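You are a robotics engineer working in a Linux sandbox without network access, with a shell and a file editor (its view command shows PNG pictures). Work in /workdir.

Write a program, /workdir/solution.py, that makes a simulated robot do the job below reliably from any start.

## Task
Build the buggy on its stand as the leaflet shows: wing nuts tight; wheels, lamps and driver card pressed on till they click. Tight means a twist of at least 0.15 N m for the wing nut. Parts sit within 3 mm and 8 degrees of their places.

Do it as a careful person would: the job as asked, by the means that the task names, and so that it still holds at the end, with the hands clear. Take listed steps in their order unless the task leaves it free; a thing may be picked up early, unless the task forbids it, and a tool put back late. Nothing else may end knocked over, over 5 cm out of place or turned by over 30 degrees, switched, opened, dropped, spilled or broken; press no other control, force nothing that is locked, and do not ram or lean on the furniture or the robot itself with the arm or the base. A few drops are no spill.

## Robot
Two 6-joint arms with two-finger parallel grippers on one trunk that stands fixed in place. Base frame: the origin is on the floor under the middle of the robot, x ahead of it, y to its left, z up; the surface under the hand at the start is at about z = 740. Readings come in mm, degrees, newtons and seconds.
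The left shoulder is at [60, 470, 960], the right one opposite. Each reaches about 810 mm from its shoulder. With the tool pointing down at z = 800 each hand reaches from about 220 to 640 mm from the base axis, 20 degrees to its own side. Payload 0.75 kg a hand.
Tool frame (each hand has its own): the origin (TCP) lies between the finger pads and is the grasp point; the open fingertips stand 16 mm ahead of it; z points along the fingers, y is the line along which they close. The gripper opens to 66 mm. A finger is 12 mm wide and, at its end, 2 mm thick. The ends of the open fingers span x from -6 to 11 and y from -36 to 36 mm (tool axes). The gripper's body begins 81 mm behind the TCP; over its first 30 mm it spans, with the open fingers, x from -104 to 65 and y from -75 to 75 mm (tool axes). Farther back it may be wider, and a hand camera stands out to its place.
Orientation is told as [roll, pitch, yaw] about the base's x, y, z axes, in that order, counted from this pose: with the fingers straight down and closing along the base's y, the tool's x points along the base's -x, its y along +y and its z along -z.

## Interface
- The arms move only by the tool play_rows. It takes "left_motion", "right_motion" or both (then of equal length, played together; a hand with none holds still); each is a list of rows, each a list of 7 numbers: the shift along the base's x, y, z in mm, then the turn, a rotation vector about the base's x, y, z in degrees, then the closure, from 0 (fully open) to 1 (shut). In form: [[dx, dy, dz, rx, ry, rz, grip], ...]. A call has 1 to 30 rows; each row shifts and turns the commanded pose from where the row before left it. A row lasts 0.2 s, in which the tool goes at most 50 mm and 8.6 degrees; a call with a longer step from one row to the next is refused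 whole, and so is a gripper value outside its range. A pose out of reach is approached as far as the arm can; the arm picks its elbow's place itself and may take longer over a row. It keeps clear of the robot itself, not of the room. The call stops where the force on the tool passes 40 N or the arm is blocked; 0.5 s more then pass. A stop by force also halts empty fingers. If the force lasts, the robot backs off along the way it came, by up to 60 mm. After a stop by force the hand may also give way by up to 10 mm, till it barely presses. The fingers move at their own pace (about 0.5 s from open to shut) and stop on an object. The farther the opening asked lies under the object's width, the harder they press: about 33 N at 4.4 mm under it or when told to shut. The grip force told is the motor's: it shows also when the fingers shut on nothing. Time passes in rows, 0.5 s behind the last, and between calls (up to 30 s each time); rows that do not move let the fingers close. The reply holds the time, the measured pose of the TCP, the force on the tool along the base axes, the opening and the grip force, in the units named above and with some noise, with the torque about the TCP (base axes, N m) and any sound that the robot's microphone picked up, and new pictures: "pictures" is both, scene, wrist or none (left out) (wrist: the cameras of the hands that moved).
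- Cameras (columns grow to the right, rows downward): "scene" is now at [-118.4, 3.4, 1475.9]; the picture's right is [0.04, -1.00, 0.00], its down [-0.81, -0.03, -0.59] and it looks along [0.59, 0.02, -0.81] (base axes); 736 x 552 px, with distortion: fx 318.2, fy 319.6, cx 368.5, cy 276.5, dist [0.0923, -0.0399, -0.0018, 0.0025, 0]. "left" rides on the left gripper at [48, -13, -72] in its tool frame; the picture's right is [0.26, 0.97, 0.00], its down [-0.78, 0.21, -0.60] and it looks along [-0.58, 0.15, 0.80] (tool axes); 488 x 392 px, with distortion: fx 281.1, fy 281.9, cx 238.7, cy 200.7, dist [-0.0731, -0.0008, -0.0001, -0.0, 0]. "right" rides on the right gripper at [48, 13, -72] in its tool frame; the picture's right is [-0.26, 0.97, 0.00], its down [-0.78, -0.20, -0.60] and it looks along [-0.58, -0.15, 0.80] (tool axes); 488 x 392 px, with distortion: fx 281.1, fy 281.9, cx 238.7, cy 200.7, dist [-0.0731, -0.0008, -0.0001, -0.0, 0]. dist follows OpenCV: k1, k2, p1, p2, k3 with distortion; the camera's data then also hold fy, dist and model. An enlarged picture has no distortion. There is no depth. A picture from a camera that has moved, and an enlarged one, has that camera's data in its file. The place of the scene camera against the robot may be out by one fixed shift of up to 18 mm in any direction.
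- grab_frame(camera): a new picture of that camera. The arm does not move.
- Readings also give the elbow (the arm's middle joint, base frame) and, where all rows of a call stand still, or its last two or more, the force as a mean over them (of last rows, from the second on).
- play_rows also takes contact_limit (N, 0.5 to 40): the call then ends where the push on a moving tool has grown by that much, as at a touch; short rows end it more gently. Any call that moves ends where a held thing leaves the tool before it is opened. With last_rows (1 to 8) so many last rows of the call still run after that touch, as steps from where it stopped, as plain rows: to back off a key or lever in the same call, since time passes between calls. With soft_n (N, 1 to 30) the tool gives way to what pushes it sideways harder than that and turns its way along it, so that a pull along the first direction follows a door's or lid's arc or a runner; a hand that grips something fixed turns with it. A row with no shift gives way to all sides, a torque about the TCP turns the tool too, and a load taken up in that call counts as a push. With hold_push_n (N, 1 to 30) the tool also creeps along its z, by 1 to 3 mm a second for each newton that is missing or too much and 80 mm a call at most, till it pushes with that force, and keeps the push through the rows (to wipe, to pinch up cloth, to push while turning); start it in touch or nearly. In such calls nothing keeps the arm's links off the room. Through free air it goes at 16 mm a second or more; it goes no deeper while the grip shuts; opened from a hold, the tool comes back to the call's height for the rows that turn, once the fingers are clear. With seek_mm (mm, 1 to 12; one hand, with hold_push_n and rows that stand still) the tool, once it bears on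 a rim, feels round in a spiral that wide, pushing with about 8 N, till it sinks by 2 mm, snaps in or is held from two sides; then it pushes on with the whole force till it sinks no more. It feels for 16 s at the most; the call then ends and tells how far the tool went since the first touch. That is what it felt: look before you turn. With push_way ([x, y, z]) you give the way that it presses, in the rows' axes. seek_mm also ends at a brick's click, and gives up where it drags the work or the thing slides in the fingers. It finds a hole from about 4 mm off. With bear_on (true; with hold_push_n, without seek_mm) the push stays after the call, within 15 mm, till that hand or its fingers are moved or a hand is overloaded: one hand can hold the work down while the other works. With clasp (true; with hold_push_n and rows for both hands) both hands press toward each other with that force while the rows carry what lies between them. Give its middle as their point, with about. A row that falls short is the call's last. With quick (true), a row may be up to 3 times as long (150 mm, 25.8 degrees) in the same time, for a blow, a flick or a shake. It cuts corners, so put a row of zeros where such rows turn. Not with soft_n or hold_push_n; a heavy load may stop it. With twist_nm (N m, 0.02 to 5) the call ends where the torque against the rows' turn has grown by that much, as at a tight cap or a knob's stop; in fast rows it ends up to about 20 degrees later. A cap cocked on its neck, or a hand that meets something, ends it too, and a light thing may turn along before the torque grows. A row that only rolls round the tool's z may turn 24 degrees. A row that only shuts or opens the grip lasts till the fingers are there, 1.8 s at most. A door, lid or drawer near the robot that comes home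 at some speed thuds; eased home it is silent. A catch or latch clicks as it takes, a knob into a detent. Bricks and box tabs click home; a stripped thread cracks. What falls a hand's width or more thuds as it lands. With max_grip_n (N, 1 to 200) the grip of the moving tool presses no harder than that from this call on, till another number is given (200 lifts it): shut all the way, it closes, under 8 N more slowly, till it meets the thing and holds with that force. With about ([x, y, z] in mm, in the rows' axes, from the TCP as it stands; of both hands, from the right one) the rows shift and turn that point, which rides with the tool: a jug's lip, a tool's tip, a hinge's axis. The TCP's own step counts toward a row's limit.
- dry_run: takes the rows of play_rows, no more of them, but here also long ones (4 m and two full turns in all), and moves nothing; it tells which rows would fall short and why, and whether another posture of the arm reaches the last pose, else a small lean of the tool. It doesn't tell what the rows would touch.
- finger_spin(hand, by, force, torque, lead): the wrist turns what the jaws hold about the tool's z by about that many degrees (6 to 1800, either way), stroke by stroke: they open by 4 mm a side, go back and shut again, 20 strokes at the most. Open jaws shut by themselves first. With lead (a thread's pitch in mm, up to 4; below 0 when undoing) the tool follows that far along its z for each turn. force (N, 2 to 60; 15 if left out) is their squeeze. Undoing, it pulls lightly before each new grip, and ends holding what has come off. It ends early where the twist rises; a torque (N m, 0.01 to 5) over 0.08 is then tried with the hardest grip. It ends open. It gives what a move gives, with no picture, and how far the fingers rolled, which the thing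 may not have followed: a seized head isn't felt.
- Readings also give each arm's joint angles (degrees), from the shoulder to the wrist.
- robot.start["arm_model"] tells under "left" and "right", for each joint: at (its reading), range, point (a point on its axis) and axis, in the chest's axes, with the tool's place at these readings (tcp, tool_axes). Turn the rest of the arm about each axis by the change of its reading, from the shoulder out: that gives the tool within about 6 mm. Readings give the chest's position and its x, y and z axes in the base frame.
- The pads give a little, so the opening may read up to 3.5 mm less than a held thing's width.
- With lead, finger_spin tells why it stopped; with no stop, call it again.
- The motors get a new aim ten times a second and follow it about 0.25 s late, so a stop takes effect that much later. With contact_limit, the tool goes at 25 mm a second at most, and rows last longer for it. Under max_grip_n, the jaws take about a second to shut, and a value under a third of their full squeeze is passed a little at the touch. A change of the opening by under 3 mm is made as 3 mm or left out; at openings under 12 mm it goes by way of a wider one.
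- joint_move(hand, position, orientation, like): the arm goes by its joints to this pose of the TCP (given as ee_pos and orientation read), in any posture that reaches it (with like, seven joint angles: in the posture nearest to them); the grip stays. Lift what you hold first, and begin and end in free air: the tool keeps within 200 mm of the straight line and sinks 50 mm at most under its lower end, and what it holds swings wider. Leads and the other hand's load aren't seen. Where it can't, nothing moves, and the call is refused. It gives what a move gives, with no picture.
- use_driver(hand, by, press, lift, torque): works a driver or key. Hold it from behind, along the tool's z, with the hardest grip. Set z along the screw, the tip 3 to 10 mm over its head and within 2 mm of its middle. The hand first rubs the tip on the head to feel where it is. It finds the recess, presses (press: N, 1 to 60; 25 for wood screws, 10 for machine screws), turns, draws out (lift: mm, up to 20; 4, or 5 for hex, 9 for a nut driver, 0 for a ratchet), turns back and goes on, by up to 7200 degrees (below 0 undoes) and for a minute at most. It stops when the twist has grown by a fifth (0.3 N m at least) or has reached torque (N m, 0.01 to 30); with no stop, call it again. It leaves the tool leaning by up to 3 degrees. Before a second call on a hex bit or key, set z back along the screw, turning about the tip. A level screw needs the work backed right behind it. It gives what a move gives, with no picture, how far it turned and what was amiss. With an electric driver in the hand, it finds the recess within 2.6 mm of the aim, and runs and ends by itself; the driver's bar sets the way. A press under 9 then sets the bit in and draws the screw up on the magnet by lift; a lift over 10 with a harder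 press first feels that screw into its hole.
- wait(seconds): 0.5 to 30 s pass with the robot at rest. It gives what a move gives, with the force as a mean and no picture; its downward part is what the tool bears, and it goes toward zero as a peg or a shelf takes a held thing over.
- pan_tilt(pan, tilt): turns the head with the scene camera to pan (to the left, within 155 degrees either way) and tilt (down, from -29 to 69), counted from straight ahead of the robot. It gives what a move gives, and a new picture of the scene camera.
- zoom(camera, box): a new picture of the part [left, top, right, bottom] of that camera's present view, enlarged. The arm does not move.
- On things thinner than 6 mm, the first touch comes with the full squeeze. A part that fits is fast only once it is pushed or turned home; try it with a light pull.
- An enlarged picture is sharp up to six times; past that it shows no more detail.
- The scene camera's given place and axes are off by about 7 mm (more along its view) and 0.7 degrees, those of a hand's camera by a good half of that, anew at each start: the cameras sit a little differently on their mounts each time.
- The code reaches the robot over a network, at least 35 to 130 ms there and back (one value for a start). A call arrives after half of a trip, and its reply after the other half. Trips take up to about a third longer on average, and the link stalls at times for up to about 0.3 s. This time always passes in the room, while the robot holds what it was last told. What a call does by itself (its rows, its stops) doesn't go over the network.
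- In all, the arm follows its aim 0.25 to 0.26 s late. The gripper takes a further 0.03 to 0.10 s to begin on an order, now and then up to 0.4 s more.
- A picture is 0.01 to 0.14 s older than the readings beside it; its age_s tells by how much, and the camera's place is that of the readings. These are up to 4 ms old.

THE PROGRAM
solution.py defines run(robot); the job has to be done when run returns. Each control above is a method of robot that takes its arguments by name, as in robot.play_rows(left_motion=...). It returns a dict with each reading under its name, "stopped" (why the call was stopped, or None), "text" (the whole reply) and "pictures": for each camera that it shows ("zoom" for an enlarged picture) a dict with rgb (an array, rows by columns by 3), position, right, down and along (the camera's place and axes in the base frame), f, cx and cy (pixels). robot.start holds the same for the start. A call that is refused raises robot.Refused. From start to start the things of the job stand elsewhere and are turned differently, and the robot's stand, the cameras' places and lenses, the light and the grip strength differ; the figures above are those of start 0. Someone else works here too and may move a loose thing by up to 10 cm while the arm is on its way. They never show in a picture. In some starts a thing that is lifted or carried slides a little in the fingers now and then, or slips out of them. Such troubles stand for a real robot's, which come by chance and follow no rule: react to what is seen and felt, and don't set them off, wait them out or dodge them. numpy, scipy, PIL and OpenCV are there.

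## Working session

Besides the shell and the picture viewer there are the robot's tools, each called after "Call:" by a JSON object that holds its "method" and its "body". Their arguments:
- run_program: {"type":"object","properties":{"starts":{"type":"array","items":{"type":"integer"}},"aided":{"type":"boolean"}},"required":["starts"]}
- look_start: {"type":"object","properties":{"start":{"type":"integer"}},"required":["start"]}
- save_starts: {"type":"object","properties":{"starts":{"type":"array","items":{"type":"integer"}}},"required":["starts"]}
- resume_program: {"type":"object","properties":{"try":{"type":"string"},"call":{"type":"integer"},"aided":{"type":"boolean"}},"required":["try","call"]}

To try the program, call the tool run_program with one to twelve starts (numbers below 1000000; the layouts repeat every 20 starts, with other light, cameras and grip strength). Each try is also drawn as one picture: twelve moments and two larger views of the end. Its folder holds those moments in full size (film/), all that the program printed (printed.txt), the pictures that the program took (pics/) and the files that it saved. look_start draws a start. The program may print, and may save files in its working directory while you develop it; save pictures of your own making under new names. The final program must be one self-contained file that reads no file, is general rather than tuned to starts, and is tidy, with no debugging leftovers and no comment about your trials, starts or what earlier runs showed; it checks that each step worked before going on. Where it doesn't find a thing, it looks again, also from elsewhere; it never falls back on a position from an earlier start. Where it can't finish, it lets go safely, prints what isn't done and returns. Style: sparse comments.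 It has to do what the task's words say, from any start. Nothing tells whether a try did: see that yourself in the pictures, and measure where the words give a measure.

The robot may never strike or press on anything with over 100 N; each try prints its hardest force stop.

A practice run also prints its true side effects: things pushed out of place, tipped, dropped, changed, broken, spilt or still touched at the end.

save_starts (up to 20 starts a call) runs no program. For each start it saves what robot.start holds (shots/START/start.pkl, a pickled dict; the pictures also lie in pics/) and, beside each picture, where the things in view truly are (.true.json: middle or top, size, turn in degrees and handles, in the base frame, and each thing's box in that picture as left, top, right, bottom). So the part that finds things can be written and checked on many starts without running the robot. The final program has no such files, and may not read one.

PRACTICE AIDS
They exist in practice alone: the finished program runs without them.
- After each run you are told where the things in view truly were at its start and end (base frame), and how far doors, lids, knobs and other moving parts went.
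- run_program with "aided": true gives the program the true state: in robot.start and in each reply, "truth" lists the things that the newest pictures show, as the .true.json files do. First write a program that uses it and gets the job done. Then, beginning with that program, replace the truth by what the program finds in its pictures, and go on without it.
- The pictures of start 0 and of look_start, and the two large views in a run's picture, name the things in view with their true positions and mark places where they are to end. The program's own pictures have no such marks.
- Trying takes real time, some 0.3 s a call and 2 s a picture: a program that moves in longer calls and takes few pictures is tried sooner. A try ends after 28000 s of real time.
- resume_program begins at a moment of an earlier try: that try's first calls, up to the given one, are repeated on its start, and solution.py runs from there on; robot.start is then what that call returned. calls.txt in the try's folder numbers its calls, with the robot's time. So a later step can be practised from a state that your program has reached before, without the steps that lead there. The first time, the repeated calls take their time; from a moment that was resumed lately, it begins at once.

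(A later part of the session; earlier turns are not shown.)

View /workdir/runs/003_start0/pics/003_zoom.png

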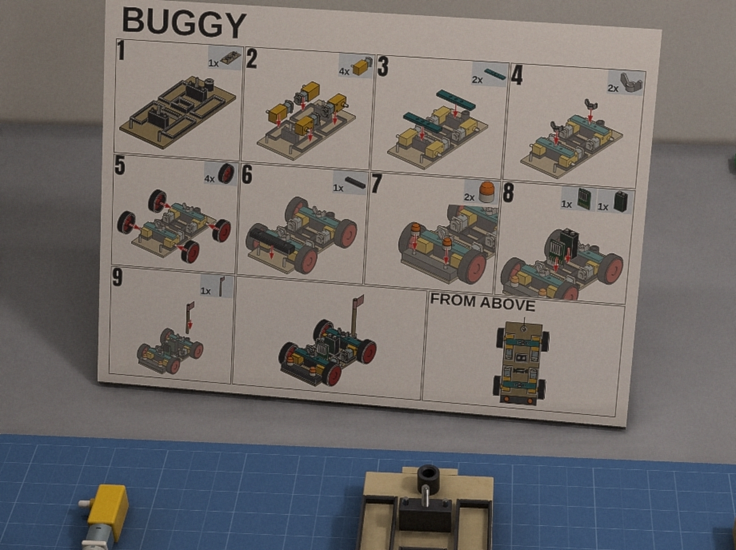

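View /workdir/runs/003_start0/pics/004_zoom.png

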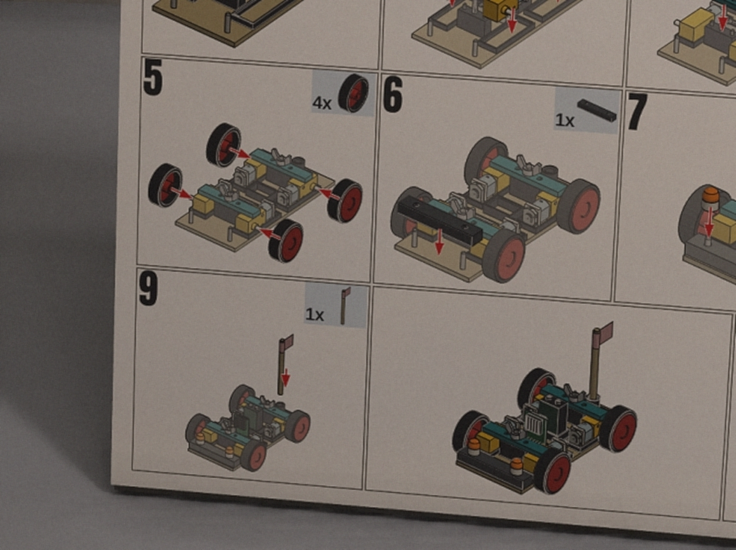

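View /workdir/runs/003_start0/pics/005_zoom.png

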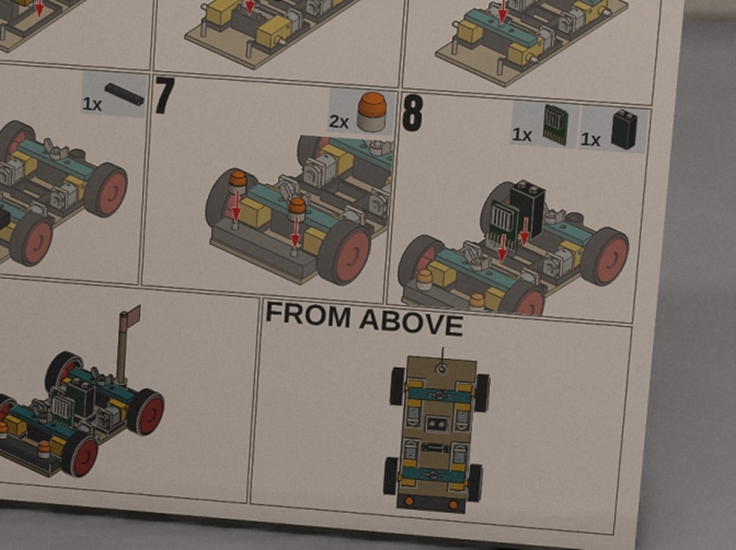

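View /workdir/runs/003_start0/pics/006_zoom.png

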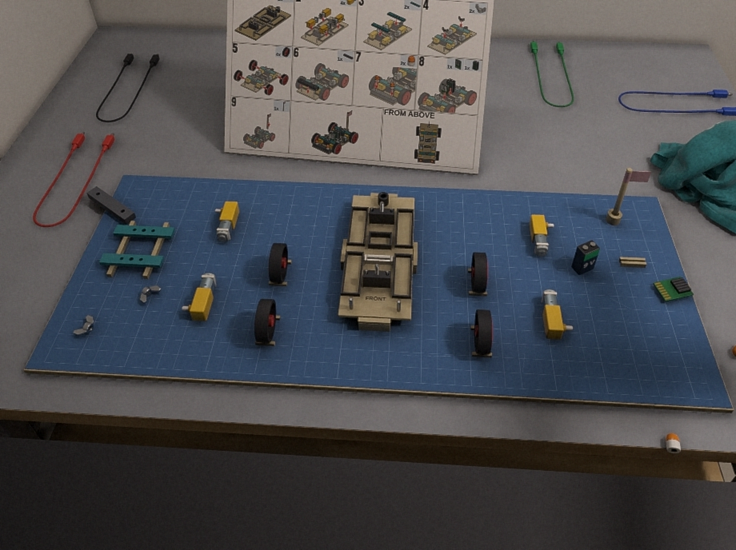

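View /workdir/runs/003_start0/pics/007_zoom.png

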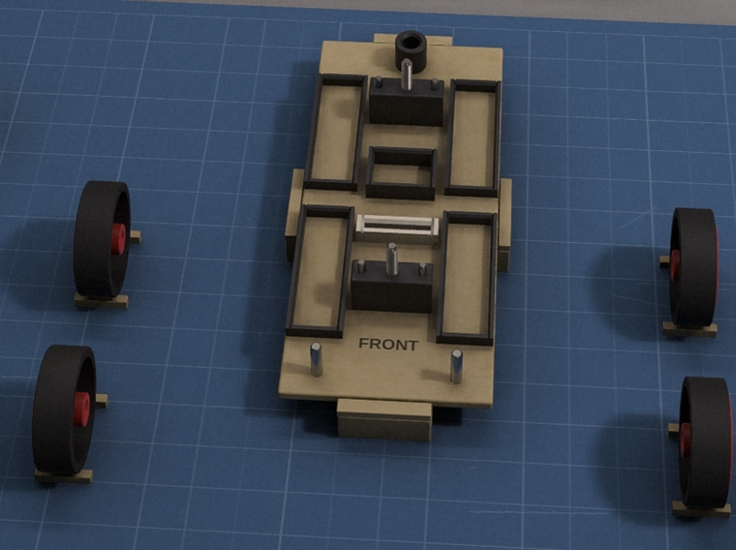

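View /workdir/runs/003_start0/pics/008_zoom.png

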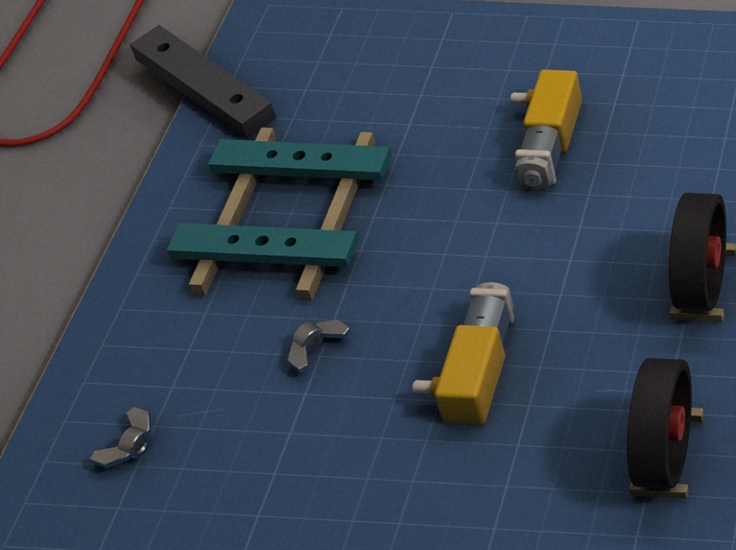

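View /workdir/runs/003_start0/pics/009_zoom.png

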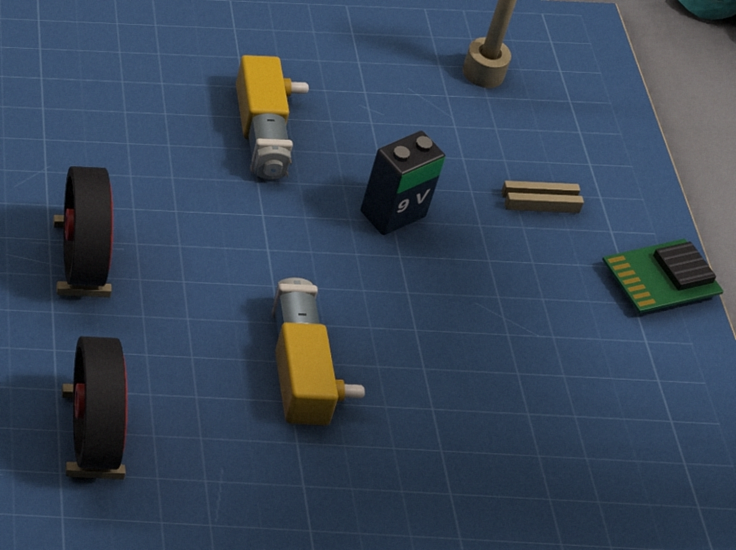

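View /workdir/runs/003_start0/film.png

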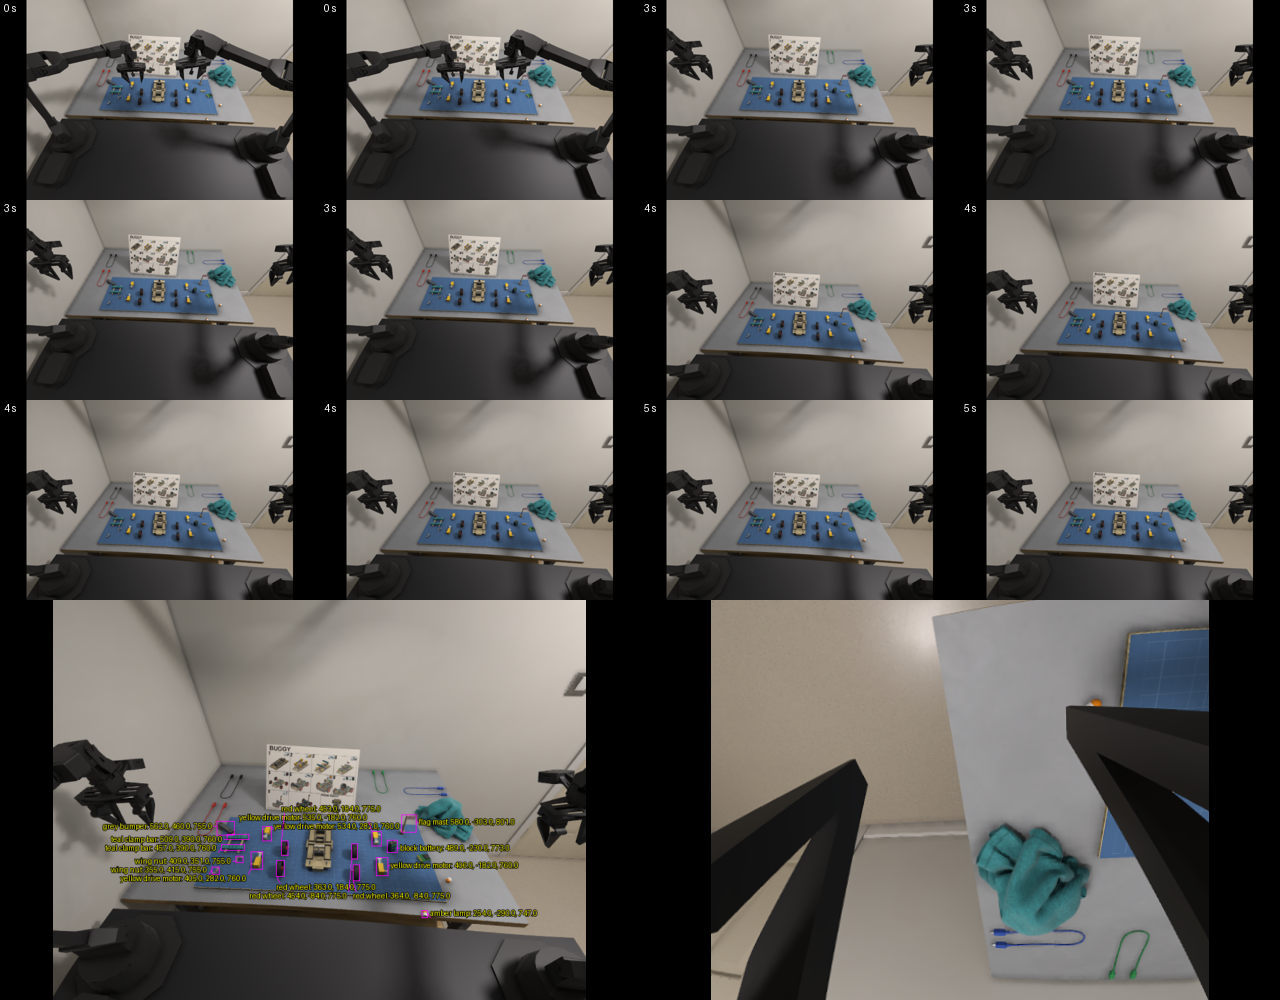

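```bash
cd /workdir; python3 -c "
import json,glob
for s in range(20):
    seen={}
    for c in ['scene','left','right']:
        d=json.load(open(f'shots/{s}/pics/000_{c}.true.json'))
        for t in d['things']:
            seen[(t['name'],tuple(t.get('centre',t.get('top'))))]=t
    print('---',s)
    print('; '.join(f\"{k[0].split()[-1]} {[int(x) for x in k[1]]} y{t['yaw']:.0f} t{t['tilt']}\" for k,t in sorted(seen.items()) if (k[0].split()[-1] not in ('motor','wheel','bar')) or s<2))
    print('   ', [ (k[0].split()[-1][0],int(k[1][0]),int(k[1][1]),int(k[1][2]),t['yaw']) for k,t in sorted(seen.items()) if k[0].split()[-1] in ('motor','wheel','bar')][::3])
"
```

```text
--- 0
lamp [254, -290, 747] y82 t88; battery [489, -230, 773] y120 t0; mast [580, -303, 801] y-90 t0; bumper [562, 460, 755] y-123 t0; wheel [363, 184, 775] y0 t90; wheel [364, -84, 775] y0 t90; wheel [453, 184, 775] y-180 t90; wheel [454, -84, 775] y-180 t90; bar [457, 390, 760] y-90 t0; bar [509, 390, 760] y-90 t0; nut [355, 415, 755] y162 t90; nut [409, 351, 755] y-34 t90; motor [405, 282, 760] y0 t90; motor [406, -182, 760] y0 t90; motor [534, 282, 760] y-180 t90; motor [535, -182, 760] y-180 t90
    [('w', 363, 184, 775, 0.0), ('w', 454, -84, 775, -180.0), ('m', 405, 282, 760, 0.0), ('m', 535, -182, 760, -180.0)]
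--- 1
lamp [296, -242, 756] y127 t90; battery [523, -239, 773] y-138 t0; mast [580, -303, 801] y-90 t0; bumper [587, 430, 755] y60 t0; wheel [363, -84, 775] y0 t90; wheel [363, 184, 775] y0 t90; wheel [453, -84, 775] y180 t90; wheel [453, 184, 775] y-180 t90; bar [457, 390, 760] y-90 t0; bar [509, 390, 760] y-90 t0; nut [418, 363, 755] y101 t90; nut [476, 305, 755] y109 t90; motor [405, -182, 760] y0 t90; motor [405, 282, 760] y0 t90; motor [535, -182, 760] y-180 t90; motor [535, 282, 760] y180 t90
    [('w', 363, -84, 775, 0.0), ('w', 453, 184, 775, -180.0), ('m', 405, -182, 760, 0.0), ('m', 535, 282, 760, 180.0)]
--- 2
lamp [314, 92, 756] y-125 t90; battery [372, -243, 773] y-16 t0; mast [580, -203, 801] y-90 t0; bumper [532, 563, 755] y169 t0; nut [349, 529, 755] y32 t90; nut [539, 429, 755] y113 t90
    [('w', 363, 16, 775, 0.0), ('w', 453, 284, 775, -180.0), ('m', 405, -82, 760, 0.0), ('m', 535, 382, 760, 180.0)]
--- 3
lamp [347, 25, 756] y-158 t86; battery [491, -287, 773] y-82 t0; mast [630, -303, 801] y-90 t0; bumper [656, 418, 755] y81 t0; nut [410, 413, 755] y119 t90; nut [464, 388, 755] y1 t90
    [('w', 413, 184, 775, 0.0), ('w', 504, -84, 775, -180.0), ('m', 455, 282, 760, 0.0), ('m', 585, -182, 760, -180.0)]
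--- 4
lamp [300, -330, 756] y96 t90; battery [473, -274, 773] y70 t0; mast [580, -353, 801] y-90 t0; bumper [336, 327, 755] y84 t0; nut [416, 388, 755] y143 t90; nut [566, 320, 755] y-8 t90
    [('w', 363, -134, 775, 0.0), ('w', 453, 134, 775, -180.0), ('m', 405, -232, 760, 0.0), ('m', 535, 232, 760, 180.0)]
--- 5
lamp [575, -306, 756] y97 t90; battery [564, -181, 773] y-132 t0; mast [580, -253, 801] y-90 t0; bumper [597, 494, 755] y-136 t0; nut [362, 502, 755] y-52 t90; nut [416, 471, 755] y21 t90
    [('w', 363, -34, 775, 0.0), ('w', 453, 234, 775, -180.0), ('m', 405, 332, 760, 0.0), ('m', 535, -132, 760, -180.0)]
--- 6
lamp [401, -196, 756] y-180 t90; battery [553, -174, 773] y176 t0; mast [680, -253, 801] y-90 t0; bumper [740, 434, 754] y46 t12; nut [459, 396, 755] y161 t90; nut [524, 373, 755] y-9 t90
    [('w', 463, -34, 775, 0.0), ('w', 553, 234, 775, -180.0), ('m', 505, -132, 760, 0.0), ('m', 635, 332, 760, 180.0)]
--- 7
lamp [264, -159, 747] y119 t90; battery [523, -182, 773] y2 t0; mast [580, -253, 801] y-90 t0; bumper [646, 509, 750] y92 t32; nut [391, 430, 755] y-58 t90; nut [393, 382, 755] y-163 t90
    [('w', 363, -34, 775, 0.0), ('w', 453, 234, 775, -180.0), ('m', 405, -132, 760, 0.0), ('m', 535, 332, 760, -180.0)]
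--- 8
lamp [386, -271, 756] y-52 t90; battery [532, -303, 773] y60 t0; mast [630, -353, 801] y-90 t0; bumper [359, 269, 755] y-12 t0; nut [426, 334, 755] y175 t90; nut [466, 367, 755] y-76 t90
    [('w', 413, -134, 775, 0.0), ('w', 503, 134, 775, -180.0), ('m', 455, -232, 760, 0.0), ('m', 585, 232, 760, 180.0)]
--- 9
lamp [613, -380, 756] y-115 t90; battery [396, -314, 773] y-5 t0; mast [580, -353, 801] y-90 t0; bumper [600, 404, 755] y14 t0; nut [399, 350, 755] y-139 t90; nut [402, 397, 755] y-17 t90
    [('w', 363, -134, 775, 0.0), ('w', 453, 134, 775, -180.0), ('m', 405, -232, 760, 0.0), ('m', 535, 232, 760, 180.0)]
--- 10
lamp [611, -383, 756] y-90 t90; battery [357, -347, 773] y157 t0; mast [580, -353, 801] y-90 t0; bumper [299, 189, 755] y-89 t0; nut [399, 376, 755] y-158 t90; nut [563, 292, 755] y-5 t90
    [('w', 363, -134, 775, 0.0), ('w', 453, 134, 775, -180.0), ('m', 405, -232, 760, 0.0), ('m', 535, 232, 760, 180.0)]
--- 11
lamp [513, -97, 756] y-75 t90; battery [415, -227, 773] y-154 t0; mast [580, -303, 801] y-90 t0; bumper [651, 445, 750] y81 t37; nut [360, 443, 755] y81 t90; nut [548, 436, 755] y117 t90
    [('w', 363, -84, 775, 0.0), ('w', 453, 184, 775, -180.0), ('m', 405, -182, 760, 0.0), ('m', 535, 282, 760, -180.0)]
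--- 12
lamp [373, -368, 756] y-81 t90; battery [409, -246, 773] y46 t0; mast [530, -303, 801] y-90 t0; bumper [479, 467, 755] y180 t0; nut [307, 403, 755] y-132 t90; nut [371, 399, 755] y-50 t90
    [('w', 313, -84, 775, 0.0), ('w', 403, 184, 775, -180.0), ('m', 355, -182, 760, 0.0), ('m', 485, 282, 760, 180.0)]
--- 13
lamp [696, -411, 747] y69 t90; battery [508, -374, 773] y-41 t0; mast [630, -353, 801] y-90 t0; bumper [366, 319, 755] y116 t0; nut [445, 353, 755] y-35 t90; nut [625, 391, 755] y-133 t90
    [('w', 413, -134, 775, 0.0), ('w', 503, 134, 775, -180.0), ('m', 455, -232, 760, 0.0), ('m', 585, 232, 760, 180.0)]
--- 14
lamp [330, -37, 747] y-134 t90; battery [505, -316, 773] y141 t0; mast [630, -353, 801] y-90 t0; bumper [347, 181, 755] y-110 t0; nut [399, 366, 755] y56 t90; nut [435, 324, 755] y-99 t90
    [('w', 413, -134, 775, 0.0), ('w', 503, 134, 775, -180.0), ('m', 455, -232, 760, 0.0), ('m', 585, 232, 760, 180.0)]
--- 15
lamp [376, -450, 747] y-34 t90; battery [485, -402, 773] y-55 t0; mast [580, -353, 801] y-90 t0; bumper [297, 231, 755] y10 t0; nut [390, 343, 755] y1 t90; nut [396, 403, 755] y-93 t90
    [('w', 363, 134, 775, 0.0), ('w', 454, -134, 775, -180.0), ('m', 405, 232, 760, 0.0), ('m', 535, -232, 760, -180.0)]
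--- 16
lamp [652, -237, 747] y159 t90; battery [500, -204, 773] y103 t0; mast [580, -253, 801] y-90 t0; bumper [613, 439, 755] y-128 t0; nut [353, 388, 755] y-72 t90; nut [380, 472, 757] y-70 t0
    [('w', 363, -34, 775, 0.0), ('w', 453, 234, 775, -180.0), ('m', 405, -132, 760, 0.0), ('m', 535, 332, 760, 180.0)]
--- 17
lamp [288, 39, 756] y-20 t90; battery [410, -257, 773] y130 t0; mast [530, -303, 801] y-90 t0; bumper [556, 407, 755] y67 t0; nut [421, 308, 755] y-92 t90; nut [496, 371, 755] y63 t90
    [('w', 313, -84, 775, 0.0), ('w', 403, 184, 775, -180.0), ('m', 355, -182, 760, 0.0), ('m', 485, 282, 760, 180.0)]
--- 18
lamp [378, 72, 756] y167 t90; battery [568, -256, 773] y92 t0; mast [630, -253, 801] y-90 t0; bumper [331, 424, 746] y89 t0; nut [424, 458, 755] y39 t90; nut [449, 386, 755] y-69 t90
    [('w', 413, -34, 775, 0.0), ('w', 503, 234, 775, -180.0), ('m', 455, -132, 760, 0.0), ('m', 585, 332, 760, 180.0)]
--- 19
lamp [606, -334, 756] y-88 t90; battery [572, -230, 773] y-167 t0; mast [580, -303, 801] y-90 t0; bumper [598, 427, 755] y72 t0; nut [365, 375, 755] y123 t90; nut [458, 316, 755] y-93 t90
    [('w', 363, -84, 775, 0.0), ('w', 453, 184, 775, -180.0), ('m', 405, -182, 760, 0.0), ('m', 535, 282, 760, 180.0)]
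```

```bash
cd /workdir; cat > solution.py <<'EOF'
import numpy as np, pickle
def run(robot):
    s=robot.start
    L=np.array(s['left_ee_pos']);R=np.array(s['right_ee_pos'])
    dl=(np.array([200,620,1100])-L)/12; dr=(np.array([200,-620,1100])-R)/12
    r=robot.play_rows(left_motion=[[*dl,0,0,0,0]]*12,right_motion=[[*dr,0,0,0,0]]*12,pictures='none')
    r=robot.pan_tilt(pan=3,tilt=48)
    p=r['pictures']['scene']
    def px(P):
        d=np.array(P)-p['position']; z=d@p['along']
        return p['cx']+p['f']*(d@p['right'])/z, p['cy']+p['f']*(d@p['down'])/z
    def zoom(P,w):
        u,v=px(P)
        r=robot.zoom(camera='scene',box=[int(u-w/2),int(v-w*.375),int(u+w/2),int(v+w*.375)])
    zoom([500,50,760],460)
    zoom([480,330,760],200)
    zoom([480,-230,760],200)
EOF
```

```text
(no output)
```

Call:
{"method": "run_program", "body": {"starts": [0,1,2,3,4,5,6,7,8,9]}}

```text
start 0: the program ran to its end; ended at 5 s after 5 calls; force stops 0; side effects: none; picture: runs/004_start0/film.png
truly, at the start (base frame, mm): yellow drive motor middle [405.0, 282.0, 760.0], turned 0.0 degrees; yellow drive motor middle [534.0, 282.0, 760.0], turned -180.0 degrees; yellow drive motor middle [406.0, -182.0, 760.0], turned 0.0 degrees; yellow drive motor middle [535.0, -182.0, 760.0], turned -180.0 degrees; teal clamp bar middle [457.0, 390.0, 760.0], turned -90.0 degrees; teal clamp bar middle [509.0, 390.0, 760.0], turned -90.0 degrees; grey bumper middle [562.0, 460.0, 755.0], turned -123.0 degrees; block battery middle [489.0, -230.0, 773.0], turned 120.0 degrees; flag mast middle [580.0, -303.0, 801.0], turned -90.0 degrees; red wheel middle [363.0, 184.0, 775.0], turned 0.0 degrees; red wheel middle [453.0, 184.0, 775.0], turned -180.0 degrees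; red wheel middle [364.0, -84.0, 775.0], turned 0.0 degrees; red wheel middle [454.0, -84.0, 775.0], turned -180.0 degrees; wing nut middle [355.0, 415.0, 755.0], turned 162.0 degrees; amber lamp middle [254.0, -290.0, 747.0], turned 82.0 degrees; wing nut middle [409.0, 351.0, 755.0], turned -34.0 degrees
truly, at the end (base frame, mm): yellow drive motor middle [405.0, 282.0, 760.0], turned 0.0 degrees; yellow drive motor middle [534.0, 282.0, 760.0], turned -180.0 degrees; yellow drive motor middle [406.0, -182.0, 760.0], turned 0.0 degrees; yellow drive motor middle [535.0, -182.0, 760.0], turned -180.0 degrees; teal clamp bar middle [457.0, 390.0, 760.0], turned -90.0 degrees; teal clamp bar middle [509.0, 390.0, 760.0], turned -90.0 degrees; grey bumper middle [562.0, 460.0, 755.0], turned -123.0 degrees; block battery middle [489.0, -230.0, 773.0], turned 120.0 degrees; flag mast middle [580.0, -303.0, 801.0], turned -90.0 degrees; red wheel middle [363.0, 184.0, 775.0], turned 0.0 degrees; red wheel middle [453.0, 184.0, 775.0], turned -180.0 degrees; red wheel middle [364.0, -84.0, 775.0], turned 0.0 degrees; red wheel middle [454.0, -84.0, 775.0], turned -180.0 degrees; wing nut middle [355.0, 415.0, 755.0], turned 162.0 degrees; amber lamp middle [254.0, -290.0, 747.0], turned 82.0 degrees; wing nut middle [409.0, 351.0, 755.0], turned -34.0 degrees

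start 1: the program ran to its end; ended at 5 s after 5 calls; force stops 0; side effects: none; picture: runs/004_start1/film.png
truly, at the start (base frame, mm): yellow drive motor middle [405.0, 282.0, 760.0], turned 0.0 degrees; yellow drive motor middle [535.0, 282.0, 760.0], turned 180.0 degrees; yellow drive motor middle [405.0, -182.0, 760.0], turned 0.0 degrees; yellow drive motor middle [535.0, -182.0, 760.0], turned -180.0 degrees; teal clamp bar middle [457.0, 390.0, 760.0], turned -90.0 degrees; teal clamp bar middle [509.0, 390.0, 760.0], turned -90.0 degrees; grey bumper middle [587.0, 430.0, 755.0], turned 60.0 degrees; block battery middle [523.0, -239.0, 773.0], turned -138.0 degrees; flag mast middle [580.0, -303.0, 801.0], turned -90.0 degrees; red wheel middle [363.0, 184.0, 775.0], turned 0.0 degrees; red wheel middle [453.0, 184.0, 775.0], turned -180.0 degrees; red wheel middle [363.0, -84.0, 775.0], turned 0.0 degrees; red wheel middle [453.0, -84.0, 775.0], turned 180.0 degrees; wing nut middle [418.0, 363.0, 755.0], turned 101.0 degrees; amber lamp middle [296.0, -242.0, 756.0], turned 127.0 degrees; wing nut middle [476.0, 305.0, 755.0], turned 109.0 degrees
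truly, at the end (base frame, mm): yellow drive motor middle [405.0, 282.0, 760.0], turned 0.0 degrees; yellow drive motor middle [535.0, 282.0, 760.0], turned 180.0 degrees; yellow drive motor middle [405.0, -182.0, 760.0], turned 0.0 degrees; yellow drive motor middle [535.0, -182.0, 760.0], turned -180.0 degrees; teal clamp bar middle [457.0, 390.0, 760.0], turned -90.0 degrees; teal clamp bar middle [509.0, 390.0, 760.0], turned -90.0 degrees; grey bumper middle [587.0, 430.0, 755.0], turned 60.0 degrees; block battery middle [523.0, -239.0, 773.0], turned -138.0 degrees; flag mast middle [580.0, -303.0, 801.0], turned -90.0 degrees; red wheel middle [363.0, 184.0, 775.0], turned 0.0 degrees; red wheel middle [453.0, 184.0, 775.0], turned -180.0 degrees; red wheel middle [363.0, -84.0, 775.0], turned 0.0 degrees; red wheel middle [453.0, -84.0, 775.0], turned 180.0 degrees; wing nut middle [418.0, 363.0, 755.0], turned 101.0 degrees; amber lamp middle [296.0, -242.0, 756.0], turned 127.0 degrees; wing nut middle [476.0, 305.0, 755.0], turned 109.0 degrees

start 2: the program ran to its end; ended at 4 s after 5 calls; force stops 0; side effects: none; picture: runs/004_start2/film.png
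truly, at the start (base frame, mm): yellow drive motor middle [405.0, 382.0, 760.0], turned 0.0 degrees; yellow drive motor middle [535.0, 382.0, 760.0], turned 180.0 degrees; yellow drive motor middle [405.0, -82.0, 760.0], turned 0.0 degrees; yellow drive motor middle [535.0, -82.0, 760.0], turned -180.0 degrees; teal clamp bar middle [457.0, 490.0, 760.0], turned -90.0 degrees; teal clamp bar middle [509.0, 490.0, 760.0], turned -90.0 degrees; grey bumper middle [532.0, 563.0, 755.0], turned 169.0 degrees; block battery middle [372.0, -243.0, 773.0], turned -16.0 degrees; flag mast middle [580.0, -203.0, 801.0], turned -90.0 degrees; red wheel middle [363.0, 284.0, 775.0], turned 0.0 degrees; red wheel middle [453.0, 284.0, 775.0], turned -180.0 degrees; red wheel middle [363.0, 16.0, 775.0], turned 0.0 degrees; red wheel middle [453.0, 16.0, 775.0], turned 180.0 degrees; wing nut middle [349.0, 529.0, 755.0], turned 32.0 degrees; amber lamp middle [314.0, 92.0, 756.0], turned -125.0 degrees; wing nut middle [539.0, 429.0, 755.0], turned 113.0 degrees
truly, at the end (base frame, mm): yellow drive motor middle [405.0, 382.0, 760.0], turned 0.0 degrees; yellow drive motor middle [535.0, 382.0, 760.0], turned 180.0 degrees; yellow drive motor middle [405.0, -82.0, 760.0], turned 0.0 degrees; yellow drive motor middle [535.0, -82.0, 760.0], turned -180.0 degrees; teal clamp bar middle [457.0, 490.0, 760.0], turned -90.0 degrees; teal clamp bar middle [509.0, 490.0, 760.0], turned -90.0 degrees; grey bumper middle [532.0, 563.0, 755.0], turned 169.0 degrees; block battery middle [372.0, -243.0, 773.0], turned -16.0 degrees; flag mast middle [580.0, -203.0, 801.0], turned -90.0 degrees; red wheel middle [363.0, 284.0, 775.0], turned 0.0 degrees; red wheel middle [453.0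, 284.0, 775.0], turned -180.0 degrees; red wheel middle [363.0, 16.0, 775.0], turned 0.0 degrees; red wheel middle [453.0, 16.0, 775.0], turned 180.0 degrees; wing nut middle [349.0, 529.0, 755.0], turned 32.0 degrees; amber lamp middle [314.0, 92.0, 756.0], turned -125.0 degrees; wing nut middle [539.0, 429.0, 755.0], turned 113.0 degrees

start 3: the program ran to its end; ended at 5 s after 5 calls; force stops 0; side effects: none; picture: runs/004_start3/film.png
truly, at the start (base frame, mm): yellow drive motor middle [455.0, 282.0, 760.0], turned 0.0 degrees; yellow drive motor middle [584.0, 282.0, 760.0], turned -180.0 degrees; yellow drive motor middle [456.0, -182.0, 760.0], turned 0.0 degrees; yellow drive motor middle [585.0, -182.0, 760.0], turned -180.0 degrees; teal clamp bar middle [507.0, 390.0, 760.0], turned -90.0 degrees; teal clamp bar middle [559.0, 390.0, 760.0], turned -90.0 degrees; grey bumper middle [656.0, 418.0, 755.0], turned 81.0 degrees; block battery middle [491.0, -287.0, 773.0], turned -82.0 degrees; flag mast middle [630.0, -303.0, 801.0], turned -90.0 degrees; red wheel middle [413.0, 184.0, 775.0], turned 0.0 degrees; red wheel middle [503.0, 184.0, 775.0], turned -180.0 degrees; red wheel middle [414.0, -84.0, 775.0], turned 0.0 degrees; red wheel middle [504.0, -84.0, 775.0], turned -180.0 degrees; wing nut middle [410.0, 413.0, 755.0], turned 119.0 degrees; amber lamp middle [347.0, 25.0, 756.0], turned -158.0 degrees; wing nut middle [464.0, 388.0, 755.0], turned 1.0 degrees
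truly, at the end (base frame, mm): yellow drive motor middle [455.0, 282.0, 760.0], turned 0.0 degrees; yellow drive motor middle [584.0, 282.0, 760.0], turned -180.0 degrees; yellow drive motor middle [456.0, -182.0, 760.0], turned 0.0 degrees; yellow drive motor middle [585.0, -182.0, 760.0], turned -180.0 degrees; teal clamp bar middle [507.0, 390.0, 760.0], turned -90.0 degrees; teal clamp bar middle [559.0, 390.0, 760.0], turned -90.0 degrees; grey bumper middle [656.0, 418.0, 755.0], turned 81.0 degrees; block battery middle [491.0, -287.0, 773.0], turned -82.0 degrees; flag mast middle [630.0, -303.0, 801.0], turned -90.0 degrees; red wheel middle [413.0, 184.0, 775.0], turned 0.0 degrees; red wheel middle [503.0, 184.0, 775.0], turned -180.0 degrees; red wheel middle [414.0, -84.0, 775.0], turned 0.0 degrees; red wheel middle [504.0, -84.0, 775.0], turned -180.0 degrees; wing nut middle [410.0, 413.0, 755.0], turned 119.0 degrees; amber lamp middle [347.0, 25.0, 756.0], turned -158.0 degrees; wing nut middle [464.0, 388.0, 755.0], turned 1.0 degrees

start 4: the program ran to its end; ended at 5 s after 5 calls; force stops 1, the hardest at 48 N; side effects: none; picture: runs/004_start4/film.png
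truly, at the start (base frame, mm): yellow drive motor middle [405.0, 232.0, 760.0], turned 0.0 degrees; yellow drive motor middle [535.0, 232.0, 760.0], turned 180.0 degrees; yellow drive motor middle [405.0, -232.0, 760.0], turned 0.0 degrees; yellow drive motor middle [535.0, -232.0, 760.0], turned -180.0 degrees; teal clamp bar middle [457.0, 340.0, 760.0], turned -90.0 degrees; teal clamp bar middle [509.0, 340.0, 760.0], turned -90.0 degrees; grey bumper middle [336.0, 327.0, 755.0], turned 84.0 degrees; block battery middle [473.0, -274.0, 773.0], turned 70.0 degrees; flag mast middle [580.0, -353.0, 801.0], turned -90.0 degrees; red wheel middle [363.0, 134.0, 775.0], turned 0.0 degrees; red wheel middle [453.0, 134.0, 775.0], turned -180.0 degrees; red wheel middle [363.0, -134.0, 775.0], turned 0.0 degrees; red wheel middle [453.0, -134.0, 775.0], turned 180.0 degrees; wing nut middle [416.0, 388.0, 755.0], turned 143.0 degrees; amber lamp middle [300.0, -330.0, 756.0], turned 96.0 degrees; wing nut middle [566.0, 320.0, 755.0], turned -8.0 degrees
truly, at the end (base frame, mm): yellow drive motor middle [405.0, 232.0, 760.0], turned 0.0 degrees; yellow drive motor middle [535.0, 232.0, 760.0], turned 180.0 degrees; yellow drive motor middle [405.0, -232.0, 760.0], turned 0.0 degrees; yellow drive motor middle [535.0, -232.0, 760.0], turned -180.0 degrees; teal clamp bar middle [457.0, 340.0, 760.0], turned -90.0 degrees; teal clamp bar middle [509.0, 340.0, 760.0], turned -90.0 degrees; grey bumper middle [336.0, 327.0, 755.0], turned 84.0 degrees; block battery middle [473.0, -274.0, 773.0], turned 70.0 degrees; flag mast middle [580.0, -353.0, 801.0], turned -90.0 degrees; red wheel middle [363.0, 134.0, 775.0], turned 0.0 degrees; red wheel middle [453.0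, 134.0, 775.0], turned -180.0 degrees; red wheel middle [363.0, -134.0, 775.0], turned 0.0 degrees; red wheel middle [453.0, -134.0, 775.0], turned 180.0 degrees; wing nut middle [416.0, 388.0, 755.0], turned 143.0 degrees; amber lamp middle [300.0, -330.0, 756.0], turned 96.0 degrees; wing nut middle [566.0, 320.0, 755.0], turned -8.0 degrees

start 5: the program ran to its end; ended at 4 s after 5 calls; force stops 0; side effects: none; picture: runs/004_start5/film.png
truly, at the start (base frame, mm): yellow drive motor middle [405.0, 332.0, 760.0], turned 0.0 degrees; yellow drive motor middle [534.0, 332.0, 760.0], turned -180.0 degrees; yellow drive motor middle [406.0, -132.0, 760.0], turned 0.0 degrees; yellow drive motor middle [535.0, -132.0, 760.0], turned -180.0 degrees; teal clamp bar middle [457.0, 440.0, 760.0], turned -90.0 degrees; teal clamp bar middle [509.0, 440.0, 760.0], turned -90.0 degrees; grey bumper middle [597.0, 494.0, 755.0], turned -136.0 degrees; block battery middle [564.0, -181.0, 773.0], turned -132.0 degrees; flag mast middle [580.0, -253.0, 801.0], turned -90.0 degrees; red wheel middle [363.0, 234.0, 775.0], turned 0.0 degrees; red wheel middle [453.0, 234.0, 775.0], turned -180.0 degrees; red wheel middle [363.0, -34.0, 775.0], turned 0.0 degrees; red wheel middle [453.0, -34.0, 775.0], turned -180.0 degrees; wing nut middle [362.0, 502.0, 755.0], turned -52.0 degrees; amber lamp middle [575.0, -306.0, 756.0], turned 97.0 degrees; wing nut middle [416.0, 471.0, 755.0], turned 21.0 degrees
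truly, at the end (base frame, mm): yellow drive motor middle [405.0, 332.0, 760.0], turned 0.0 degrees; yellow drive motor middle [534.0, 332.0, 760.0], turned -180.0 degrees; yellow drive motor middle [406.0, -132.0, 760.0], turned 0.0 degrees; yellow drive motor middle [535.0, -132.0, 760.0], turned -180.0 degrees; teal clamp bar middle [457.0, 440.0, 760.0], turned -90.0 degrees; teal clamp bar middle [509.0, 440.0, 760.0], turned -90.0 degrees; grey bumper middle [597.0, 494.0, 755.0], turned -136.0 degrees; block battery middle [564.0, -181.0, 773.0], turned -132.0 degrees; flag mast middle [580.0, -253.0, 801.0], turned -90.0 degrees; red wheel middle [363.0, 234.0, 775.0], turned 0.0 degrees; red wheel middle [453.0, 234.0, 775.0], turned -180.0 degrees; red wheel middle [363.0, -34.0, 775.0], turned 0.0 degrees; red wheel middle [453.0, -34.0, 775.0], turned -180.0 degrees; wing nut middle [362.0, 502.0, 755.0], turned -52.0 degrees; amber lamp middle [575.0, -306.0, 756.0], turned 97.0 degrees; wing nut middle [416.0, 471.0, 755.0], turned 21.0 degrees

start 6: the program ran to its end; ended at 5 s after 5 calls; force stops 0; side effects: none; picture: runs/004_start6/film.png
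truly, at the start (base frame, mm): yellow drive motor middle [505.0, 332.0, 760.0], turned 0.0 degrees; yellow drive motor middle [635.0, 332.0, 760.0], turned 180.0 degrees; yellow drive motor middle [505.0, -132.0, 760.0], turned 0.0 degrees; yellow drive motor middle [635.0, -132.0, 760.0], turned -180.0 degrees; teal clamp bar middle [557.0, 440.0, 760.0], turned -90.0 degrees; teal clamp bar middle [609.0, 440.0, 760.0], turned -90.0 degrees; grey bumper middle [740.0, 434.0, 754.0], turned 46.0 degrees; block battery middle [553.0, -174.0, 773.0], turned 176.0 degrees; flag mast middle [680.0, -253.0, 801.0], turned -90.0 degrees; red wheel middle [463.0, 234.0, 775.0], turned 0.0 degrees; red wheel middle [553.0, 234.0, 775.0], turned -180.0 degrees; red wheel middle [463.0, -34.0, 775.0], turned 0.0 degrees; red wheel middle [553.0, -34.0, 775.0], turned 180.0 degrees; wing nut middle [459.0, 396.0, 755.0], turned 161.0 degrees; amber lamp middle [401.0, -196.0, 756.0], turned -180.0 degrees; wing nut middle [524.0, 373.0, 755.0], turned -9.0 degrees
truly, at the end (base frame, mm): yellow drive motor middle [505.0, 332.0, 760.0], turned 0.0 degrees; yellow drive motor middle [635.0, 332.0, 760.0], turned 180.0 degrees; yellow drive motor middle [505.0, -132.0, 760.0], turned 0.0 degrees; yellow drive motor middle [635.0, -132.0, 760.0], turned -180.0 degrees; teal clamp bar middle [557.0, 440.0, 760.0], turned -90.0 degrees; teal clamp bar middle [609.0, 440.0, 760.0], turned -90.0 degrees; grey bumper middle [740.0, 434.0, 754.0], turned 46.0 degrees; block battery middle [553.0, -174.0, 773.0], turned 176.0 degrees; flag mast middle [680.0, -253.0, 801.0], turned -90.0 degrees; red wheel middle [463.0, 234.0, 775.0], turned 0.0 degrees; red wheel middle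 [553.0, 234.0, 775.0], turned -180.0 degrees; red wheel middle [463.0, -34.0, 775.0], turned 0.0 degrees; red wheel middle [553.0, -34.0, 775.0], turned 180.0 degrees; wing nut middle [459.0, 396.0, 755.0], turned 161.0 degrees; amber lamp middle [401.0, -196.0, 756.0], turned -180.0 degrees; wing nut middle [524.0, 373.0, 755.0], turned -9.0 degrees

start 7: the program ran to its end; ended at 5 s after 5 calls; force stops 0; side effects: none; picture: runs/004_start7/film.png
truly, at the start (base frame, mm): yellow drive motor middle [405.0, 332.0, 760.0], turned 0.0 degrees; yellow drive motor middle [535.0, 332.0, 760.0], turned -180.0 degrees; yellow drive motor middle [405.0, -132.0, 760.0], turned 0.0 degrees; yellow drive motor middle [535.0, -132.0, 760.0], turned -180.0 degrees; teal clamp bar middle [457.0, 440.0, 760.0], turned -90.0 degrees; teal clamp bar middle [509.0, 440.0, 760.0], turned -90.0 degrees; grey bumper middle [646.0, 509.0, 750.0], turned 92.0 degrees; block battery middle [523.0, -182.0, 773.0], turned 2.0 degrees; flag mast middle [580.0, -253.0, 801.0], turned -90.0 degrees; red wheel middle [363.0, 234.0, 775.0], turned 0.0 degrees; red wheel middle [453.0, 234.0, 775.0], turned -180.0 degrees; red wheel middle [363.0, -34.0, 775.0], turned 0.0 degrees; red wheel middle [453.0, -34.0, 775.0], turned 180.0 degrees; wing nut middle [393.0, 382.0, 755.0], turned -163.0 degrees; amber lamp middle [264.0, -159.0, 747.0], turned 119.0 degrees; wing nut middle [391.0, 430.0, 755.0], turned -58.0 degrees
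truly, at the end (base frame, mm): yellow drive motor middle [405.0, 332.0, 760.0], turned 0.0 degrees; yellow drive motor middle [535.0, 332.0, 760.0], turned -180.0 degrees; yellow drive motor middle [405.0, -132.0, 760.0], turned 0.0 degrees; yellow drive motor middle [535.0, -132.0, 760.0], turned -180.0 degrees; teal clamp bar middle [457.0, 440.0, 760.0], turned -90.0 degrees; teal clamp bar middle [509.0, 440.0, 760.0], turned -90.0 degrees; grey bumper middle [646.0, 509.0, 750.0], turned 92.0 degrees; block battery middle [523.0, -182.0, 773.0], turned 2.0 degrees; flag mast middle [580.0, -253.0, 801.0], turned -90.0 degrees; red wheel middle [363.0, 234.0, 775.0], turned 0.0 degrees; red wheel middle [453.0, 234.0, 775.0], turned -180.0 degrees; red wheel middle [363.0, -34.0, 775.0], turned 0.0 degrees; red wheel middle [453.0, -34.0, 775.0], turned 180.0 degrees; wing nut middle [393.0, 382.0, 755.0], turned -163.0 degrees; amber lamp middle [264.0, -159.0, 747.0], turned 119.0 degrees; wing nut middle [391.0, 430.0, 755.0], turned -58.0 degrees

start 8: the program ran to its end; ended at 4 s after 5 calls; force stops 1, the hardest at 40 N; side effects: none; picture: runs/004_start8/film.png
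truly, at the start (base frame, mm): yellow drive motor middle [455.0, 232.0, 760.0], turned 0.0 degrees; yellow drive motor middle [585.0, 232.0, 760.0], turned 180.0 degrees; yellow drive motor middle [455.0, -232.0, 760.0], turned 0.0 degrees; yellow drive motor middle [585.0, -232.0, 760.0], turned -180.0 degrees; teal clamp bar middle [507.0, 340.0, 760.0], turned -90.0 degrees; teal clamp bar middle [559.0, 340.0, 760.0], turned -90.0 degrees; grey bumper middle [359.0, 269.0, 755.0], turned -12.0 degrees; block battery middle [532.0, -303.0, 773.0], turned 60.0 degrees; flag mast middle [630.0, -353.0, 801.0], turned -90.0 degrees; red wheel middle [413.0, 134.0, 775.0], turned 0.0 degrees; red wheel middle [503.0, 134.0, 775.0], turned -180.0 degrees; red wheel middle [413.0, -134.0, 775.0], turned 0.0 degrees; red wheel middle [503.0, -134.0, 775.0], turned 180.0 degrees; wing nut middle [466.0, 367.0, 755.0], turned -76.0 degrees; amber lamp middle [386.0, -271.0, 756.0], turned -52.0 degrees; wing nut middle [426.0, 334.0, 755.0], turned 175.0 degrees
truly, at the end (base frame, mm): yellow drive motor middle [455.0, 232.0, 760.0], turned 0.0 degrees; yellow drive motor middle [585.0, 232.0, 760.0], turned 180.0 degrees; yellow drive motor middle [455.0, -232.0, 760.0], turned 0.0 degrees; yellow drive motor middle [585.0, -232.0, 760.0], turned -180.0 degrees; teal clamp bar middle [507.0, 340.0, 760.0], turned -90.0 degrees; teal clamp bar middle [559.0, 340.0, 760.0], turned -90.0 degrees; grey bumper middle [359.0, 269.0, 755.0], turned -12.0 degrees; block battery middle [532.0, -303.0, 773.0], turned 60.0 degrees; flag mast middle [630.0, -353.0, 801.0], turned -90.0 degrees; red wheel middle [413.0, 134.0, 775.0], turned 0.0 degrees; red wheel middle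 [503.0, 134.0, 775.0], turned -180.0 degrees; red wheel middle [413.0, -134.0, 775.0], turned 0.0 degrees; red wheel middle [503.0, -134.0, 775.0], turned 180.0 degrees; wing nut middle [466.0, 367.0, 755.0], turned -76.0 degrees; amber lamp middle [386.0, -271.0, 756.0], turned -52.0 degrees; wing nut middle [426.0, 334.0, 755.0], turned 175.0 degrees

start 9: the program ran to its end; ended at 4 s after 5 calls; force stops 1, the hardest at 40 N; side effects: none; picture: runs/004_start9/film.png
truly, at the start (base frame, mm): yellow drive motor middle [405.0, 232.0, 760.0], turned 0.0 degrees; yellow drive motor middle [535.0, 232.0, 760.0], turned 180.0 degrees; yellow drive motor middle [405.0, -232.0, 760.0], turned 0.0 degrees; yellow drive motor middle [535.0, -232.0, 760.0], turned -180.0 degrees; teal clamp bar middle [457.0, 340.0, 760.0], turned -90.0 degrees; teal clamp bar middle [509.0, 340.0, 760.0], turned -90.0 degrees; grey bumper middle [600.0, 404.0, 755.0], turned 14.0 degrees; block battery middle [396.0, -314.0, 773.0], turned -5.0 degrees; flag mast middle [580.0, -353.0, 801.0], turned -90.0 degrees; red wheel middle [363.0, 134.0, 775.0], turned 0.0 degrees; red wheel middle [453.0, 134.0, 775.0], turned -180.0 degrees; red wheel middle [363.0, -134.0, 775.0], turned 0.0 degrees; red wheel middle [453.0, -134.0, 775.0], turned 180.0 degrees; wing nut middle [402.0, 397.0, 755.0], turned -17.0 degrees; amber lamp middle [613.0, -380.0, 756.0], turned -115.0 degrees; wing nut middle [399.0, 350.0, 755.0], turned -139.0 degrees
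truly, at the end (base frame, mm): yellow drive motor middle [405.0, 232.0, 760.0], turned 0.0 degrees; yellow drive motor middle [535.0, 232.0, 760.0], turned 180.0 degrees; yellow drive motor middle [405.0, -232.0, 760.0], turned 0.0 degrees; yellow drive motor middle [535.0, -232.0, 760.0], turned -180.0 degrees; teal clamp bar middle [457.0, 340.0, 760.0], turned -90.0 degrees; teal clamp bar middle [509.0, 340.0, 760.0], turned -90.0 degrees; grey bumper middle [600.0, 404.0, 755.0], turned 14.0 degrees; block battery middle [396.0, -314.0, 773.0], turned -5.0 degrees; flag mast middle [580.0, -353.0, 801.0], turned -90.0 degrees; red wheel middle [363.0, 134.0, 775.0], turned 0.0 degrees; red wheel middle [453.0, 134.0, 775.0], turned -180.0 degrees; red wheel middle [363.0, -134.0, 775.0], turned 0.0 degrees; red wheel middle [453.0, -134.0, 775.0], turned 180.0 degrees; wing nut middle [402.0, 397.0, 755.0], turned -17.0 degrees; amber lamp middle [613.0, -380.0, 756.0], turned -115.0 degrees; wing nut middle [399.0, 350.0, 755.0], turned -139.0 degrees
```

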